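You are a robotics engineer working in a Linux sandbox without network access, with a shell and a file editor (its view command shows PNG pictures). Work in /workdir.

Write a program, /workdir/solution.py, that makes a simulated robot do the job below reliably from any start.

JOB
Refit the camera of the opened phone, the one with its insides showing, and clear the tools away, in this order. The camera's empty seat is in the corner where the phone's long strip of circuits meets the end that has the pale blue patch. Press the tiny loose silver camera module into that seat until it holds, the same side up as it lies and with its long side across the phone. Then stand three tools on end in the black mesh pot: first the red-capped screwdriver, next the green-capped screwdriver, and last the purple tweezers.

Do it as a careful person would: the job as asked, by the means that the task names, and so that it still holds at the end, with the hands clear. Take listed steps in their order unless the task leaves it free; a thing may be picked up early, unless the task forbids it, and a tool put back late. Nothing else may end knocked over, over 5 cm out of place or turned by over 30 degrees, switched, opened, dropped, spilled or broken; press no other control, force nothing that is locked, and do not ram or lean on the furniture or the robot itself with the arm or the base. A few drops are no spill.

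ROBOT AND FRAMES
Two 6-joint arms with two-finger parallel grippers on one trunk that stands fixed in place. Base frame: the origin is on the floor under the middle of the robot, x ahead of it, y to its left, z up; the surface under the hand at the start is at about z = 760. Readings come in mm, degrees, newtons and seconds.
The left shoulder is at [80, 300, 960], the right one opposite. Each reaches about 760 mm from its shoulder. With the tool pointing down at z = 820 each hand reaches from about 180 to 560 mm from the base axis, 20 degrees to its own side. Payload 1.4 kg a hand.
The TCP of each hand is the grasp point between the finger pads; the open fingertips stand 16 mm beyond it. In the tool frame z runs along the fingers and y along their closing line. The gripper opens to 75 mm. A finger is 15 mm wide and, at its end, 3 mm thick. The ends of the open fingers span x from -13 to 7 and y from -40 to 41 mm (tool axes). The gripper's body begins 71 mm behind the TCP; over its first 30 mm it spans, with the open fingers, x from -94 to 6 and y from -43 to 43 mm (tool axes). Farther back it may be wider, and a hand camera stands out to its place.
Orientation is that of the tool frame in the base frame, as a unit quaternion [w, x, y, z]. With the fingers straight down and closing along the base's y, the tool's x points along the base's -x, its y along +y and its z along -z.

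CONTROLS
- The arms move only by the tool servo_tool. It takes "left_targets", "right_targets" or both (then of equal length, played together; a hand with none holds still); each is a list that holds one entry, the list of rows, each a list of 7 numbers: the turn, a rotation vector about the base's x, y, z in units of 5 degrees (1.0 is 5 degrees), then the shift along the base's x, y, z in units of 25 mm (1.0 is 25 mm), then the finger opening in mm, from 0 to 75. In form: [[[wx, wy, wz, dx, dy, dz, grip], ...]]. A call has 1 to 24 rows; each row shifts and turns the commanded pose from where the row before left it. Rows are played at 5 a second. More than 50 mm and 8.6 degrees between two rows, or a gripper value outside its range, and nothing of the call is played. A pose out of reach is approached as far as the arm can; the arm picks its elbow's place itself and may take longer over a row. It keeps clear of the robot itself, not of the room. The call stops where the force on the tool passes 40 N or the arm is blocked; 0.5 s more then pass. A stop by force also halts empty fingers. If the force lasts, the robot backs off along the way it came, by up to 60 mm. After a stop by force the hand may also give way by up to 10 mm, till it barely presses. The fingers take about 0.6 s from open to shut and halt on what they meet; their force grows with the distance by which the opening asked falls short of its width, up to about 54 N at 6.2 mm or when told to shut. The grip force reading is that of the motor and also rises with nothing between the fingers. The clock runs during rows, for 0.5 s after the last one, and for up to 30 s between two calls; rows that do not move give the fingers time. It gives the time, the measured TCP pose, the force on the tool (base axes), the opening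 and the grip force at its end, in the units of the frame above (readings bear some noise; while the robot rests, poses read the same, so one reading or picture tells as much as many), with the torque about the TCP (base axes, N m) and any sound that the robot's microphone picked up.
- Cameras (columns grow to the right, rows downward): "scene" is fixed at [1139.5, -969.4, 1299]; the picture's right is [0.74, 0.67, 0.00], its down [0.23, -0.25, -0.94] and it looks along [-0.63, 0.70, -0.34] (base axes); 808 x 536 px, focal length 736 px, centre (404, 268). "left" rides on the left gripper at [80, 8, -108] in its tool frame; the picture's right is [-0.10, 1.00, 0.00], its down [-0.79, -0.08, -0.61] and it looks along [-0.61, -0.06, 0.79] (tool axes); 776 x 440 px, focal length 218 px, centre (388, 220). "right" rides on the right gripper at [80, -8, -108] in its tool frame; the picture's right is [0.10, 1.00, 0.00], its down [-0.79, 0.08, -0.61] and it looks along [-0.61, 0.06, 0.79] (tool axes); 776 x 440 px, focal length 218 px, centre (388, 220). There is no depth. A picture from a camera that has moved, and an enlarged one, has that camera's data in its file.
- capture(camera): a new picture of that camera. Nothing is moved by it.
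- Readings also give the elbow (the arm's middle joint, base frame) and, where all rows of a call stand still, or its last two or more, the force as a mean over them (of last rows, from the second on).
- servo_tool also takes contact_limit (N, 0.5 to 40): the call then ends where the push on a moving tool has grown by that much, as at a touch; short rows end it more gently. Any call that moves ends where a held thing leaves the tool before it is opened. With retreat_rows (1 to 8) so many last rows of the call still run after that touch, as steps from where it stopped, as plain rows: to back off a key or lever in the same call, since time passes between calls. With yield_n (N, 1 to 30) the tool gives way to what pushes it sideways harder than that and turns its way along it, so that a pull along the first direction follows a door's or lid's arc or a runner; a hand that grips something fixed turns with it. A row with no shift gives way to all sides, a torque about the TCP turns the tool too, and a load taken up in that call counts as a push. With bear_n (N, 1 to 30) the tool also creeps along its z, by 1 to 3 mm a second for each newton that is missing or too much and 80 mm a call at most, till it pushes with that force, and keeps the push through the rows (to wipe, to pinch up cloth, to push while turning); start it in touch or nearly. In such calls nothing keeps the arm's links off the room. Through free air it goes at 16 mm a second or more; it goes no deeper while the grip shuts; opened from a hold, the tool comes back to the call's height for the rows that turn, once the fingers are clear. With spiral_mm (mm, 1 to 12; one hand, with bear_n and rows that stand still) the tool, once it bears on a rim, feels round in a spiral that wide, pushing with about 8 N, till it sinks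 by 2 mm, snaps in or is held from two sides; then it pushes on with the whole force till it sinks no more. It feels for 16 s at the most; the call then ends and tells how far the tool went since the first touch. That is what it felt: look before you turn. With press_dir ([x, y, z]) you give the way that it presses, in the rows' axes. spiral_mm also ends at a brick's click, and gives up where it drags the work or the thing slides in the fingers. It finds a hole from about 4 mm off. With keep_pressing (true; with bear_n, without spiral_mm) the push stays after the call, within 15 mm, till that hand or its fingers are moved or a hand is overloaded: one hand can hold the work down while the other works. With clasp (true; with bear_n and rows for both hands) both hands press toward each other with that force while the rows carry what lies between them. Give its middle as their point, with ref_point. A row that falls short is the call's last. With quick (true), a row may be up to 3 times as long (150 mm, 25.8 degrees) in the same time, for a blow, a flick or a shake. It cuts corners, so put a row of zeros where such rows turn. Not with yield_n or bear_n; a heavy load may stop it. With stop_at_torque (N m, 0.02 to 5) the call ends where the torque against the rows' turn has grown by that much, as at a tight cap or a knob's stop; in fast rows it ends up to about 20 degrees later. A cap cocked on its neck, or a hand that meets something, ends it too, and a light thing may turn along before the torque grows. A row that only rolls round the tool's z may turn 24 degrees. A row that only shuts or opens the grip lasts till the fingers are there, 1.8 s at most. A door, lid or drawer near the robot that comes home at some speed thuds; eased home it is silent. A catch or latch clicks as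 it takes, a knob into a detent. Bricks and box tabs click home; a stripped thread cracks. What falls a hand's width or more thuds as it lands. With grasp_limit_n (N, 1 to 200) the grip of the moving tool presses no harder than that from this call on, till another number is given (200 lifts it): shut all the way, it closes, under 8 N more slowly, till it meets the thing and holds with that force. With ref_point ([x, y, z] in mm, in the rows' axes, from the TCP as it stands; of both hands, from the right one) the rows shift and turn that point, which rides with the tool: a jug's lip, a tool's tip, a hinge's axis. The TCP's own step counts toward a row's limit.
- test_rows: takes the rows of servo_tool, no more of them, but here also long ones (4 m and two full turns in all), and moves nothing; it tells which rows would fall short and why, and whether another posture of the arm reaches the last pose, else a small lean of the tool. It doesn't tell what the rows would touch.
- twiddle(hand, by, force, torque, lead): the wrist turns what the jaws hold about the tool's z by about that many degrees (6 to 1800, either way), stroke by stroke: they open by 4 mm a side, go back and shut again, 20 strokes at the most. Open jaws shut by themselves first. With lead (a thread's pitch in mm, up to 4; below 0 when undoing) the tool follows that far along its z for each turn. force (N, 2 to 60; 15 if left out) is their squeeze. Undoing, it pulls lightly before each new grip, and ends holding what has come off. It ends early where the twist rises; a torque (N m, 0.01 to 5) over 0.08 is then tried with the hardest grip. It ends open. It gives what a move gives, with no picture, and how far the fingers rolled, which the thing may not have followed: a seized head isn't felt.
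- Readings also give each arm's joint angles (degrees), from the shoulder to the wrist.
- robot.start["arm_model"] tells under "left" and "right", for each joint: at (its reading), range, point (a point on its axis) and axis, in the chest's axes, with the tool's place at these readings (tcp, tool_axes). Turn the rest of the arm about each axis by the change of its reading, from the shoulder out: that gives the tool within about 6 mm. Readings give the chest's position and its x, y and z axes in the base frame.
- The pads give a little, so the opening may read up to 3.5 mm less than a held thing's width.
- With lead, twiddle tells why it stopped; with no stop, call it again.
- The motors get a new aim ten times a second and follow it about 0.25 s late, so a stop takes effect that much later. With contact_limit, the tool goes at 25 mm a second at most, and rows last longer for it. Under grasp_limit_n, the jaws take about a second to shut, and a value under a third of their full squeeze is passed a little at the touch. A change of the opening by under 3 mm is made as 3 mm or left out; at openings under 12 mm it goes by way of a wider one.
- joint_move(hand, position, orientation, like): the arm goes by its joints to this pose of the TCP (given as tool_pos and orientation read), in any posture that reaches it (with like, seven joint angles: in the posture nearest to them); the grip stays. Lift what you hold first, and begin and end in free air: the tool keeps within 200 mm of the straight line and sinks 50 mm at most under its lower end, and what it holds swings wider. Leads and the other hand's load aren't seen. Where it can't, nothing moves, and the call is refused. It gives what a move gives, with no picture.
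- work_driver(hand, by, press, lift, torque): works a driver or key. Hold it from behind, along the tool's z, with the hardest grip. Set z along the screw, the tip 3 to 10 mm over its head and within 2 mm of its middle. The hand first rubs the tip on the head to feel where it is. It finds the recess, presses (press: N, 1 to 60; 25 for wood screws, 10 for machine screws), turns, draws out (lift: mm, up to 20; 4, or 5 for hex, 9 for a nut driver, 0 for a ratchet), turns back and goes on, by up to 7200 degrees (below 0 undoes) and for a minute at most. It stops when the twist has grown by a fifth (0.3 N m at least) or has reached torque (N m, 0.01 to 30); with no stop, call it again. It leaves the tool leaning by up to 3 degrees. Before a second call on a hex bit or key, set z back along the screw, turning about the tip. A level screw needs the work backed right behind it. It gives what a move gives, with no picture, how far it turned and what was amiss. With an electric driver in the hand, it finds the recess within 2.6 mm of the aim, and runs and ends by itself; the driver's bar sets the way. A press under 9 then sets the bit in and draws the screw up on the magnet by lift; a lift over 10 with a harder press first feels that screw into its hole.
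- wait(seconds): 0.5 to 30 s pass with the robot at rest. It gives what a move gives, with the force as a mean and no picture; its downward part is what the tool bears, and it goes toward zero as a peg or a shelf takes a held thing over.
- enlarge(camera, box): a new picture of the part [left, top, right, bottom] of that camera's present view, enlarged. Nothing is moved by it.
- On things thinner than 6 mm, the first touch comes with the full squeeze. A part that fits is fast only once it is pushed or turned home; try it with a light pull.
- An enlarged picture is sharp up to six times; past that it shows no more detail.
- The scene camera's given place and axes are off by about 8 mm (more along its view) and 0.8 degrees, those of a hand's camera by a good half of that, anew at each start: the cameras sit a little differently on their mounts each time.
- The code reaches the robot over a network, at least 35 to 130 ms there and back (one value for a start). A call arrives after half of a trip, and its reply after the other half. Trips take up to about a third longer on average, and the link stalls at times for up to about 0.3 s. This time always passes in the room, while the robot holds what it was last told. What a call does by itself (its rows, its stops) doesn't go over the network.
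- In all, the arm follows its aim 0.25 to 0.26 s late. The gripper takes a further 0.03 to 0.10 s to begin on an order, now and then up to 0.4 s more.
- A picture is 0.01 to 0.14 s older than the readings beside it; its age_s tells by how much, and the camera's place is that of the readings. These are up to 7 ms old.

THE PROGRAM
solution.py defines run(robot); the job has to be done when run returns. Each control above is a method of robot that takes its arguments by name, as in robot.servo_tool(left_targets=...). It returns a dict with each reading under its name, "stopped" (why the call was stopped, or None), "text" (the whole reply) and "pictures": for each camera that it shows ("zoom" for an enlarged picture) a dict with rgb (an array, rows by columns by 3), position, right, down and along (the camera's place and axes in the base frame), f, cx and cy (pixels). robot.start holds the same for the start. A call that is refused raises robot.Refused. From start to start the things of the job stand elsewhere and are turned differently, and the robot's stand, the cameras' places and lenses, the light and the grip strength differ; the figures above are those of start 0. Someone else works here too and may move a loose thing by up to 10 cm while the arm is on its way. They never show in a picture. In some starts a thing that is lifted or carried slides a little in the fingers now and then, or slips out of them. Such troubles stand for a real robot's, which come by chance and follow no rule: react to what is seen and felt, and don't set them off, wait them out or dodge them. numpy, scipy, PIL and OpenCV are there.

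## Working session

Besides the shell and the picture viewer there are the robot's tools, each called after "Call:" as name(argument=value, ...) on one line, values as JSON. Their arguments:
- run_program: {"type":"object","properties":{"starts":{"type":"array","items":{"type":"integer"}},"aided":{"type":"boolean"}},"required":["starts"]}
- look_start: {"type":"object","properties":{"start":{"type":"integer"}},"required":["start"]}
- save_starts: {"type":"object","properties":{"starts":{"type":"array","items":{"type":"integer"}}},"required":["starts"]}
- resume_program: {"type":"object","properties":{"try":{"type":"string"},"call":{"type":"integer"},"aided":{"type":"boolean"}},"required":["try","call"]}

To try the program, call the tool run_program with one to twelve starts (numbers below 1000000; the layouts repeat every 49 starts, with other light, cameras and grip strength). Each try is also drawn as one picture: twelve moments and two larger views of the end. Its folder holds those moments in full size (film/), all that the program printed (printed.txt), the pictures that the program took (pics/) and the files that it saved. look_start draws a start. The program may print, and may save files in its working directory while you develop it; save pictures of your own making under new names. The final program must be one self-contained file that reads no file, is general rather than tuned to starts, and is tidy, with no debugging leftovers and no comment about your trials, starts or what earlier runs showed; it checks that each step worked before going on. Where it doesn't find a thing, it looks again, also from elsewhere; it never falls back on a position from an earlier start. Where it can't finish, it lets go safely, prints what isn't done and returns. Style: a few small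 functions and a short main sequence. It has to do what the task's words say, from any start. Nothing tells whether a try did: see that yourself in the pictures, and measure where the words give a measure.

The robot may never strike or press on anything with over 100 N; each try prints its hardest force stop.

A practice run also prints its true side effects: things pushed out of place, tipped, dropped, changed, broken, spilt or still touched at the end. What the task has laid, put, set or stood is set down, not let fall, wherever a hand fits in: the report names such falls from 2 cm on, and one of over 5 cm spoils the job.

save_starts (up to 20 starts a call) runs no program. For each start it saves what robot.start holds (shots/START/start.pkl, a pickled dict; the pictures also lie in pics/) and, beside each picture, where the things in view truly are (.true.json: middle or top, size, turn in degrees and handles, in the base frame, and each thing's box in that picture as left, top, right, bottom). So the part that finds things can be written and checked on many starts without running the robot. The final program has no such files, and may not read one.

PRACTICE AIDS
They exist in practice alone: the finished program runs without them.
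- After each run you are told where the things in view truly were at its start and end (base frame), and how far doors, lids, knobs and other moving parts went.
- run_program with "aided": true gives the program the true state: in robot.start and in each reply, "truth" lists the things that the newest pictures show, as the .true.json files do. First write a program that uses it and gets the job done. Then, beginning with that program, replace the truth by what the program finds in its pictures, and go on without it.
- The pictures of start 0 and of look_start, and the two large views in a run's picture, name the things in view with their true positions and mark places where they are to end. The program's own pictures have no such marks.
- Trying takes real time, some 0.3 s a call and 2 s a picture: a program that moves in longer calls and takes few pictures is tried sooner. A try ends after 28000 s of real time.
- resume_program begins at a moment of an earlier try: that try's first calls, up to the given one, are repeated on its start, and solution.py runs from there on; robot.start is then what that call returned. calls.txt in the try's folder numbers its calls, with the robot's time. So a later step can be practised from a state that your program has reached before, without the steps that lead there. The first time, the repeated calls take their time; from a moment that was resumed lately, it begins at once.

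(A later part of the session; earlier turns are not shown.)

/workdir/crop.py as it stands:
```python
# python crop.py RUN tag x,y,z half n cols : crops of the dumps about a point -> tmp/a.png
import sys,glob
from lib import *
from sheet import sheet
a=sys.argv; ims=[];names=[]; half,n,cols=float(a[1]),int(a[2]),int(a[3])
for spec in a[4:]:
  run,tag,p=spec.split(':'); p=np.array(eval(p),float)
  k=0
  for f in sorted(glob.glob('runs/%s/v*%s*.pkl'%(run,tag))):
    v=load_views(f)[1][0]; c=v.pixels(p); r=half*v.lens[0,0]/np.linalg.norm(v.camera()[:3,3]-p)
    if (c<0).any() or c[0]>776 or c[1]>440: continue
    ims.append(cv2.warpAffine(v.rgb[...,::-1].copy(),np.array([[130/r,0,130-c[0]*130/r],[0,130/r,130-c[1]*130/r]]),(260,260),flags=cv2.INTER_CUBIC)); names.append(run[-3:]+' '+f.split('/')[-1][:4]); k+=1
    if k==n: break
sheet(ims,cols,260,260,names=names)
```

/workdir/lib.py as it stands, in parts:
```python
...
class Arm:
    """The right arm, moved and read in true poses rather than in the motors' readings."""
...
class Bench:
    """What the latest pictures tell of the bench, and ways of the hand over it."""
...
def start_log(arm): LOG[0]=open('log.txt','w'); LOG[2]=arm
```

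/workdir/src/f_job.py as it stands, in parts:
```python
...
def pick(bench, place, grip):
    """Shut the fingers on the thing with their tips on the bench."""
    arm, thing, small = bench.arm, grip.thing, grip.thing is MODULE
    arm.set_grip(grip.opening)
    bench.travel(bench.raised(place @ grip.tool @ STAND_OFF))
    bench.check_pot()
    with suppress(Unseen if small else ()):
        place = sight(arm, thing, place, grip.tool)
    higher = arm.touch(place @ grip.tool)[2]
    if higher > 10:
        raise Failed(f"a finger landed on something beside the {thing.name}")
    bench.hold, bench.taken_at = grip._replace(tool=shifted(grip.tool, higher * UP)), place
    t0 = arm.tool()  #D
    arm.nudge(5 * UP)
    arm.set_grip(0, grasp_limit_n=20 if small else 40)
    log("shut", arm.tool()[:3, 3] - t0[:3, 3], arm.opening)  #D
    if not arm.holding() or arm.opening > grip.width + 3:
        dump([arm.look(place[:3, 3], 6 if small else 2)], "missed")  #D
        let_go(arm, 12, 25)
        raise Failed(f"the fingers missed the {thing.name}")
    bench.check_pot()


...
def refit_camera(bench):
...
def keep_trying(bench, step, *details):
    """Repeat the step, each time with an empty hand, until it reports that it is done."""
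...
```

View /workdir/tmp/a.png

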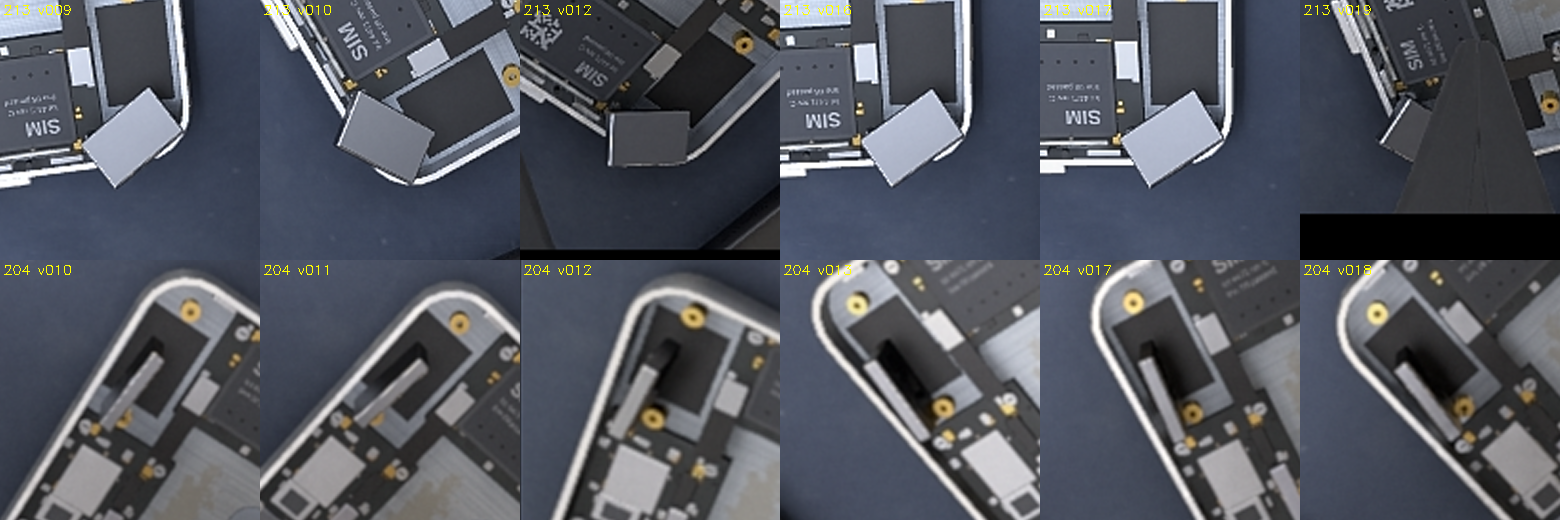

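```bash
cd /workdir; sed -i 's/grasp_limit_n=20 if small else 40/grasp_limit_n=5 if small else 40/' src/f_job.py; cat > cam.txt <<'EOF'
def run(robot):
    global print
    bench = Bench(Arm(robot)); start_log(bench.arm)
    keep_trying(bench,learn_arm); _print=print; print=lambda *a,**k: _print(*a,**k) if k else None
    n=[0]
    def step(bench):
        n[0]+=1
        return n[0]>6 or refit_camera(bench)
    keep_trying(bench,step); _print('attempts',n)
EOF
./build.sh < cam.txt
```

```text
(no output)
```

Call:
run_program(starts=[207,208,210,211,213])

```text
start 207: the program ran to its end; ended at 280 s after 207 calls; force stops 0; side effects: none; picture: runs/024_start207/film.png
truly, at the start (base frame, mm): opened phone middle [387.0, -155.0, 763.0], turned 0.0 degrees; red-capped screwdriver middle [378.0, -317.0, 766.0], turned 87.0 degrees; pen pot middle [542.0, -241.0, 809.0], turned -39.0 degrees; green-capped screwdriver middle [382.0, -360.0, 766.0], turned 87.0 degrees; purple tweezers middle [373.0, -416.0, 764.0], turned 180.0 degrees; red swivel cap middle [439.0, -309.0, 770.0], turned to -2.9 degrees (shut 0.0, open 360.0); green swivel cap middle [443.0, -352.0, 770.0], turned to -2.9 degrees (shut 0.0, open 360.0); steel pry card middle [363.0, -360.0, 760.0], turned -138.0 degrees; steel tweezers middle [443.0, -375.0, 763.0], turned -154.0 degrees; steel tweezers leg middle [448.0, -379.0, 763.0], turned to -0.0 degrees (shut 0.0, open 1.0); camera module middle [440.0, -220.0, 761.0], turned -82.0 degrees; purple tweezers leg middle [375.0, -419.0, 764.0], turned to -0.0 degrees (shut 0.0, open 1.0); heating plate switch middle [363.0, -468.0, 780.0], turned to -11.0 degrees (shut -11.0, open 11.0); tape roll middle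 [516.0, -420.0, 770.0], turned -160.0 degrees; bubble wrap middle [532.0, -416.0, 761.0], its own corners [[483.0, -364.0, 761.0], [477.0, -460.0, 761.0], [580.0, -468.0, 761.0], [587.0, -372.0, 761.0]], 100% lying open; cracked black phone middle [405.0, -54.0, 764.0], turned -88.0 degrees
truly, at the end (base frame, mm): opened phone middle [387.0, -155.0, 763.0], turned 0.0 degrees; red-capped screwdriver middle [378.0, -317.0, 766.0], turned 87.0 degrees; pen pot middle [542.0, -241.0, 809.0], turned -39.0 degrees; green-capped screwdriver middle [382.0, -360.0, 766.0], turned 87.0 degrees; purple tweezers middle [373.0, -416.0, 764.0], turned 180.0 degrees; camera module middle [318.0, -136.0, 763.0], turned 180.0 degrees; opened phone side key middle [347.0, -117.0, 764.0], slid to -0.0 (shut 0.0, open 1.0); cracked black phone middle [405.0, -54.0, 764.0], turned -88.0 degrees; cracked black phone side key middle [442.0, -89.0, 764.0], slid to -0.0 (shut 0.0, open 1.0); white phone side key middle [445.0, -4.0, 765.0], slid to -0.0 (shut 0.0, open 1.0); white phone middle [406.0, 29.0, 765.0], turned -85.0 degrees; yellowed phone case middle [406.0, 29.0, 765.0], turned -85.0 degrees; red swivel cap middle [439.0, -309.0, 770.0], turned to -2.9 degrees (shut 0.0, open 360.0); steel pry card middle [363.0, -360.0, 760.0], turned -138.0 degrees; green swivel cap middle [443.0, -352.0, 770.0], turned to -2.9 degrees (shut 0.0, open 360.0); alcohol bottle middle [530.0, 23.0, 808.0], turned 14.0 degrees
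truly, parts that move: red swivel cap turns from 0 (shut) to 360 (open) degrees: -2.9 at the start, -2.9 to -2.9 on the way, -2.9 at the end; green swivel cap turns from 0 (shut) to 360 (open) degrees: -2.9 at the start, -2.9 to -2.9 on the way, -2.9 at the end; steel tweezers leg turns from 0 (shut) to 1 (open) degrees: -0 at the start, -0 to -0 on the way, -0 at the end; purple tweezers leg turns from 0 (shut) to 1 (open) degrees: -0 at the start, -0 to -0 on the way, -0 at the end; heating plate switch turns from -11 (shut) to 11 (open) degrees: -11 at the start, -11 to -11 on the way, -11 at the end; white phone side key slides from 0 (shut) to 1 (open) mm: -0 at the start, -0 to -0 on the way, -0 at the end; cracked black phone side key slides from 0 (shut) to 1 (open) mm: -0 at the start, -0 to -0 on the way, -0 at the end; heating plate dial turns from 0 (shut) to 240 (open) degrees: 0 at the start, 0 to 0 on the way, 0 at the end
attempts [3]

start 208: the program ran to its end; ended at 169 s after 118 calls; force stops 0; side effects: none; picture: runs/024_start208/film.png
truly, at the start (base frame, mm): opened phone middle [326.0, -203.0, 763.0], turned 110.0 degrees; red-capped screwdriver middle [378.0, -317.0, 766.0], turned 87.0 degrees; pen pot middle [519.0, -222.0, 809.0], turned 29.0 degrees; green-capped screwdriver middle [382.0, -360.0, 766.0], turned 87.0 degrees; purple tweezers middle [503.0, -363.0, 766.0], turned 39.0 degrees; red swivel cap middle [439.0, -309.0, 770.0], turned to -2.9 degrees (shut 0.0, open 360.0); green swivel cap middle [443.0, -352.0, 770.0], turned to -2.9 degrees (shut 0.0, open 360.0); steel pry card middle [363.0, -360.0, 760.0], turned -138.0 degrees; steel tweezers middle [443.0, -375.0, 763.0], turned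 -154.0 degrees; steel tweezers leg middle [448.0, -379.0, 763.0], turned to -0.0 degrees (shut 0.0, open 1.0); camera module middle [440.0, -220.0, 761.0], turned -82.0 degrees; opened phone side key middle [304.0, -254.0, 764.0], slid to -0.0 (shut 0.0, open 1.0); purple tweezers leg middle [499.0, -363.0, 766.0], turned to -0.0 degrees (shut 0.0, open 1.0); heating plate switch middle [363.0, -468.0, 780.0], turned to -11.0 degrees (shut -11.0, open 11.0); tape roll middle [516.0, -420.0, 770.0], turned -160.0 degrees; bubble wrap middle [532.0, -416.0, 761.0], its own corners [[483.0, -364.0, 761.0], [477.0, -460.0, 761.0], [581.0, -468.0, 761.0], [587.0, -372.0, 761.0]], 100% lying open
truly, at the end (base frame, mm): opened phone middle [326.0, -203.0, 763.0], turned 110.0 degrees; red-capped screwdriver middle [378.0, -317.0, 766.0], turned 87.0 degrees; pen pot middle [519.0, -222.0, 809.0], turned 29.0 degrees; green-capped screwdriver middle [382.0, -360.0, 766.0], turned 87.0 degrees; purple tweezers middle [503.0, -363.0, 766.0], turned 39.0 degrees; camera module middle [332.0, -274.0, 763.0], turned 111.0 degrees; opened phone side key middle [304.0, -254.0, 764.0], slid to -0.0 (shut 0.0, open 1.0); steel pry card middle [363.0, -360.0, 760.0], turned -138.0 degrees; red swivel cap middle [439.0, -309.0, 770.0], turned to -2.9 degrees (shut 0.0, open 360.0); green swivel cap middle [443.0, -352.0, 770.0], turned to -2.9 degrees (shut 0.0, open 360.0); steel tweezers middle [443.0, -375.0, 763.0], turned -154.0 degrees; steel tweezers leg middle [448.0, -379.0, 763.0], turned to -0.0 degrees (shut 0.0, open 1.0); purple tweezers leg middle [499.0, -363.0, 766.0], turned to -0.0 degrees (shut 0.0, open 1.0); heating plate switch middle [363.0, -468.0, 780.0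], turned to -11.0 degrees (shut -11.0, open 11.0); cracked black phone middle [405.0, -54.0, 764.0], turned -88.0 degrees; tape roll middle [516.0, -420.0, 770.0], turned -160.0 degrees
truly, parts that move: red swivel cap turns from 0 (shut) to 360 (open) degrees: -2.9 at the start, -2.9 to -2.9 on the way, -2.9 at the end; green swivel cap turns from 0 (shut) to 360 (open) degrees: -2.9 at the start, -2.9 to -2.9 on the way, -2.9 at the end; steel tweezers leg turns from 0 (shut) to 1 (open) degrees: -0 at the start, -0 to -0 on the way, -0 at the end; opened phone side key slides from 0 (shut) to 1 (open) mm: -0 at the start, -0 to -0 on the way, -0 at the end; purple tweezers leg turns from 0 (shut) to 1 (open) degrees: -0 at the start, -0 to -0 on the way, -0 at the end; heating plate switch turns from -11 (shut) to 11 (open) degrees: -11 at the start, -11 to -11 on the way, -11 at the end; white phone side key slides from 0 (shut) to 1 (open) mm: -0 at the start, -0 to -0 on the way, -0 at the end; cracked black phone side key slides from 0 (shut) to 1 (open) mm: -0 at the start, -0 to -0 on the way, -0 at the end
attempts [1]

start 210: the program ran to its end; ended at 209 s after 137 calls; force stops 1, the hardest at 40 N; side effects: none; picture: runs/024_start210/film.png
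truly, at the start (base frame, mm): opened phone middle [379.0, -145.0, 763.0], turned 84.0 degrees; red-capped screwdriver middle [478.0, -267.0, 766.0], turned 87.0 degrees; pen pot middle [627.0, -181.0, 809.0], turned 10.0 degrees; green-capped screwdriver middle [482.0, -310.0, 766.0], turned 87.0 degrees; purple tweezers middle [603.0, -313.0, 766.0], turned 39.0 degrees; steel pry card middle [463.0, -310.0, 760.0], turned -138.0 degrees; heating plate switch middle [463.0, -418.0, 780.0], turned to -11.0 degrees (shut -11.0, open 11.0); opened phone side key middle [337.0, -181.0, 764.0], slid to -0.0 (shut 0.0, open 1.0); green swivel cap middle [543.0, -302.0, 770.0], turned to -2.9 degrees (shut 0.0, open 360.0); red swivel cap middle [539.0, -259.0, 770.0], turned to -2.9 degrees (shut 0.0, open 360.0); steel tweezers leg middle [548.0, -329.0, 763.0], turned to -0.0 degrees (shut 0.0, open 1.0); steel tweezers middle [543.0, -325.0, 763.0], turned -154.0 degrees; camera module middle [540.0, -170.0, 761.0], turned -82.0 degrees; purple tweezers leg middle [599.0, -313.0, 766.0], turned to -0.0 degrees (shut 0.0, open 1.0); tape roll middle [616.0, -370.0, 770.0], turned -160.0 degrees; heating plate dial middle [464.0, -541.0, 788.0], turned to 0.0 degrees (shut 0.0, open 240.0)
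truly, at the end (base frame, mm): opened phone middle [379.0, -145.0, 763.0], turned 84.0 degrees; red-capped screwdriver middle [478.0, -267.0, 766.0], turned 87.0 degrees; pen pot middle [627.0, -181.0, 809.0], turned 10.0 degrees; green-capped screwdriver middle [482.0, -310.0, 766.0], turned 87.0 degrees; purple tweezers middle [603.0, -313.0, 766.0], turned 39.0 degrees; camera module middle [354.0, -211.0, 763.0], turned -96.0 degrees; opened phone side key middle [337.0, -181.0, 764.0], slid to -0.0 (shut 0.0, open 1.0); steel pry card middle [463.0, -310.0, 760.0], turned -138.0 degrees; red swivel cap middle [539.0, -259.0, 770.0], turned to -2.9 degrees (shut 0.0, open 360.0); green swivel cap middle [543.0, -302.0, 770.0], turned to -2.9 degrees (shut 0.0, open 360.0); steel tweezers leg middle [548.0, -329.0, 763.0], turned to -0.0 degrees (shut 0.0, open 1.0); steel tweezers middle [543.0, -325.0, 763.0], turned -154.0 degrees; heating plate switch middle [463.0, -418.0, 780.0], turned to -11.0 degrees (shut -11.0, open 11.0); cracked black phone middle [505.0, -4.0, 764.0], turned -88.0 degrees; purple tweezers leg middle [599.0, -313.0, 766.0], turned to -0.0 degrees (shut 0.0, open 1.0); white phone middle [506.0, 79.0, 765.0], turned -85.0 degrees
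truly, parts that move: heating plate switch turns from -11 (shut) to 11 (open) degrees: -11 at the start, -11 to -11 on the way, -11 at the end; opened phone side key slides from 0 (shut) to 1 (open) mm: -0 at the start, -0 to -0 on the way, -0 at the end; green swivel cap turns from 0 (shut) to 360 (open) degrees: -2.9 at the start, -2.9 to -2.9 on the way, -2.9 at the end; red swivel cap turns from 0 (shut) to 360 (open) degrees: -2.9 at the start, -2.9 to -2.9 on the way, -2.9 at the end; steel tweezers leg turns from 0 (shut) to 1 (open) degrees: -0 at the start, -0 to -0 on the way, -0 at the end; purple tweezers leg turns from 0 (shut) to 1 (open) degrees: -0 at the start, -0 to -0 on the way, -0 at the end; heating plate dial turns from 0 (shut) to 240 (open) degrees: 0 at the start, 0 to 0 on the way, 0 at the end; cracked black phone side key slides from 0 (shut) to 1 (open) mm: -0 at the start, -0 to -0 on the way, -0 at the end
attempts [2]

start 211: the program ran to its end; ended at 219 s after 155 calls; force stops 0; side effects: none; picture: runs/024_start211/film.png
truly, at the start (base frame, mm): opened phone middle [373.0, -187.0, 763.0], turned -179.0 degrees; red-capped screwdriver middle [428.0, -267.0, 766.0], turned 87.0 degrees; pen pot middle [598.0, -196.0, 809.0], turned -165.0 degrees; green-capped screwdriver middle [432.0, -310.0, 766.0], turned 87.0 degrees; purple tweezers middle [553.0, -313.0, 766.0], turned 39.0 degrees; steel pry card middle [413.0, -310.0, 760.0], turned -138.0 degrees; green swivel cap middle [493.0, -302.0, 770.0], turned to -2.9 degrees (shut 0.0, open 360.0); red swivel cap middle [489.0, -259.0, 770.0], turned to -2.9 degrees (shut 0.0, open 360.0); heating plate switch middle [413.0, -418.0, 780.0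], turned to -11.0 degrees (shut -11.0, open 11.0); steel tweezers leg middle [498.0, -329.0, 763.0], turned to -0.0 degrees (shut 0.0, open 1.0); steel tweezers middle [493.0, -325.0, 763.0], turned -154.0 degrees; purple tweezers leg middle [549.0, -313.0, 766.0], turned to -0.0 degrees (shut 0.0, open 1.0); camera module middle [490.0, -170.0, 761.0], turned -82.0 degrees; tape roll middle [566.0, -370.0, 770.0], turned -160.0 degrees; bubble wrap middle [582.0, -366.0, 761.0], its own corners [[533.0, -314.0, 761.0], [527.0, -410.0, 761.0], [631.0, -418.0, 761.0], [637.0, -322.0, 761.0]], 100% lying open; screen heating plate middle [511.0, -494.0, 771.0], turned -93.0 degrees
truly, at the end (base frame, mm): opened phone middle [373.0, -187.0, 763.0], turned -179.0 degrees; red-capped screwdriver middle [428.0, -267.0, 766.0], turned 87.0 degrees; pen pot middle [598.0, -196.0, 809.0], turned -165.0 degrees; green-capped screwdriver middle [432.0, -310.0, 766.0], turned 87.0 degrees; purple tweezers middle [553.0, -313.0, 766.0], turned 39.0 degrees; camera module middle [442.0, -205.0, 763.0], turned 180.0 degrees; opened phone side key middle [414.0, -224.0, 764.0], slid to -0.0 (shut 0.0, open 1.0); red swivel cap middle [489.0, -259.0, 770.0], turned to -2.9 degrees (shut 0.0, open 360.0); green swivel cap middle [493.0, -302.0, 770.0], turned to -2.9 degrees (shut 0.0, open 360.0); steel pry card middle [413.0, -310.0, 760.0], turned -138.0 degrees; steel tweezers middle [493.0, -325.0, 763.0], turned -154.0 degrees; steel tweezers leg middle [498.0, -329.0, 763.0], turned to -0.0 degrees (shut 0.0, open 1.0); purple tweezers leg middle [549.0, -313.0, 766.0], turned to -0.0 degrees (shut 0.0, open 1.0); cracked black phone middle [455.0, -4.0, 764.0], turned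 -88.0 degrees; tape roll middle [566.0, -370.0, 770.0], turned -160.0 degrees; bubble wrap middle [582.0, -366.0, 761.0], its own corners [[533.0, -314.0, 761.0], [527.0, -410.0, 761.0], [631.0, -418.0, 761.0], [637.0, -322.0, 761.0]], 100% lying open
truly, parts that move: green swivel cap turns from 0 (shut) to 360 (open) degrees: -2.9 at the start, -2.9 to -2.9 on the way, -2.9 at the end; red swivel cap turns from 0 (shut) to 360 (open) degrees: -2.9 at the start, -2.9 to -2.9 on the way, -2.9 at the end; heating plate switch turns from -11 (shut) to 11 (open) degrees: -11 at the start, -11 to -11 on the way, -11 at the end; steel tweezers leg turns from 0 (shut) to 1 (open) degrees: -0 at the start, -0 to -0 on the way, -0 at the end; purple tweezers leg turns from 0 (shut) to 1 (open) degrees: -0 at the start, -0 to -0 on the way, -0 at the end; heating plate dial turns from 0 (shut) to 240 (open) degrees: 0 at the start, 0 to 0 on the way, 0 at the end; opened phone side key slides from 0 (shut) to 1 (open) mm: -0 at the start, -0 to -0 on the way, -0 at the end; cracked black phone side key slides from 0 (shut) to 1 (open) mm: -0 at the start, -0 to -0 on the way, -0 at the end
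attempts [2]

start 213: the program ran to its end; ended at 218 s after 154 calls; force stops 0; side effects: none; picture: runs/024_start213/film.png
truly, at the start (base frame, mm): opened phone middle [414.0, -192.0, 763.0], turned -83.0 degrees; red-capped screwdriver middle [428.0, -317.0, 766.0], turned 87.0 degrees; pen pot middle [579.0, -197.0, 809.0], turned 47.0 degrees; green-capped screwdriver middle [432.0, -360.0, 766.0], turned 87.0 degrees; purple tweezers middle [553.0, -363.0, 766.0], turned 39.0 degrees; steel pry card middle [413.0, -360.0, 760.0], turned -138.0 degrees; red swivel cap middle [489.0, -309.0, 770.0], turned to -2.9 degrees (shut 0.0, open 360.0); green swivel cap middle [493.0, -352.0, 770.0], turned to -2.9 degrees (shut 0.0, open 360.0); camera module middle [490.0, -220.0, 761.0], turned -82.0 degrees; steel tweezers leg middle [498.0, -379.0, 763.0], turned to -0.0 degrees (shut 0.0, open 1.0); steel tweezers middle [493.0, -375.0, 763.0], turned -154.0 degrees; heating plate switch middle [413.0, -468.0, 780.0], turned to -11.0 degrees (shut -11.0, open 11.0); purple tweezers leg middle [549.0, -363.0, 766.0], turned to -0.0 degrees (shut 0.0, open 1.0); tape roll middle [566.0, -420.0, 770.0], turned -160.0 degrees; bubble wrap middle [582.0, -416.0, 761.0], its own corners [[533.0, -364.0, 761.0], [527.0, -460.0, 761.0], [631.0, -468.0, 761.0], [637.0, -372.0, 761.0]], 100% lying open; cracked black phone middle [455.0, -54.0, 764.0], turned -88.0 degrees
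truly, at the end (base frame, mm): opened phone middle [414.0, -192.0, 763.0], turned -83.0 degrees; red-capped screwdriver middle [428.0, -317.0, 766.0], turned 87.0 degrees; pen pot middle [579.0, -197.0, 809.0], turned 47.0 degrees; green-capped screwdriver middle [432.0, -360.0, 766.0], turned 87.0 degrees; purple tweezers middle [553.0, -363.0, 766.0], turned 39.0 degrees; camera module middle [425.0, -122.0, 763.0], turned -83.0 degrees; opened phone side key middle [447.0, -148.0, 764.0], slid to -0.0 (shut 0.0, open 1.0); cracked black phone middle [455.0, -54.0, 764.0], turned -88.0 degrees; white phone side key middle [495.0, -4.0, 765.0], slid to -0.0 (shut 0.0, open 1.0); white phone middle [456.0, 29.0, 765.0], turned -85.0 degrees; yellowed phone case middle [456.0, 29.0, 765.0], turned -85.0 degrees; red swivel cap middle [489.0, -309.0, 770.0], turned to -2.9 degrees (shut 0.0, open 360.0); alcohol bottle middle [580.0, 23.0, 808.0], turned 14.0 degrees; lid middle [580.0, 23.0, 852.0], turned 14.0 degrees; green swivel cap middle [493.0, -352.0, 770.0], turned to -2.9 degrees (shut 0.0, open 360.0); steel pry card middle [413.0, -360.0, 760.0], turned -138.0 degrees
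truly, parts that move: red swivel cap turns from 0 (shut) to 360 (open) degrees: -2.9 at the start, -2.9 to -2.9 on the way, -2.9 at the end; green swivel cap turns from 0 (shut) to 360 (open) degrees: -2.9 at the start, -2.9 to -2.9 on the way, -2.9 at the end; steel tweezers leg turns from 0 (shut) to 1 (open) degrees: -0 at the start, -0 to -0 on the way, -0 at the end; heating plate switch turns from -11 (shut) to 11 (open) degrees: -11 at the start, -11 to -11 on the way, -11 at the end; purple tweezers leg turns from 0 (shut) to 1 (open) degrees: -0 at the start, -0 to -0 on the way, -0 at the end; heating plate dial turns from 0 (shut) to 240 (open) degrees: 0 at the start, 0 to 0 on the way, 0 at the end; white phone side key slides from 0 (shut) to 1 (open) mm: -0 at the start, -0 to -0 on the way, -0 at the end; opened phone side key slides from 0 (shut) to 1 (open) mm: -0 at the start, -0 to -0 on the way, -0 at the end
attempts [2]
```

```bash
cd /workdir && ls && wc -l src/*.py && cat build.sh
```

```text
ba.py
build.sh
cam.txt
crop.py
devlib.py
ed.py
fit.py
kin.py
lg.sh
lib.py
mk.sh
mos.py
pics
runs
sab.txt
sheet.py
shots
show.py
solution.py
src
start0
stats.py
t_cal.py
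t_cal2.py
t_clut.py
t_clut2.py
t_crop.py
t_depth.py
t_find.py
t_find2.py
t_gate.py
t_mask.py
t_mos.py
t_ph.py
t_ph2.py
t_phone.py
t_plan.py
t_posts.py
t_pot.py
t_relief.py
t_scene.py
t_scene2.py
t_seatlog.py
t_shape.py
t_sur.py
t_tilt.py
t_vox.py
t_vox2.py
t_vox3.py
tmp
tools_truth.py
  114 src/a_geometry.py
  213 src/b_arm.py
   83 src/c_calibrate.py
  132 src/d_find.py
   25 src/dev.py
  253 src/e_bench.py
  233 src/f_job.py
 1053 total
#!/bin/bash
# dev build: library parts + dev helpers + stdin
cd /workdir; cat src/[a-y]_*.py src/dev.py > lib.py; cat lib.py - > solution.py
```

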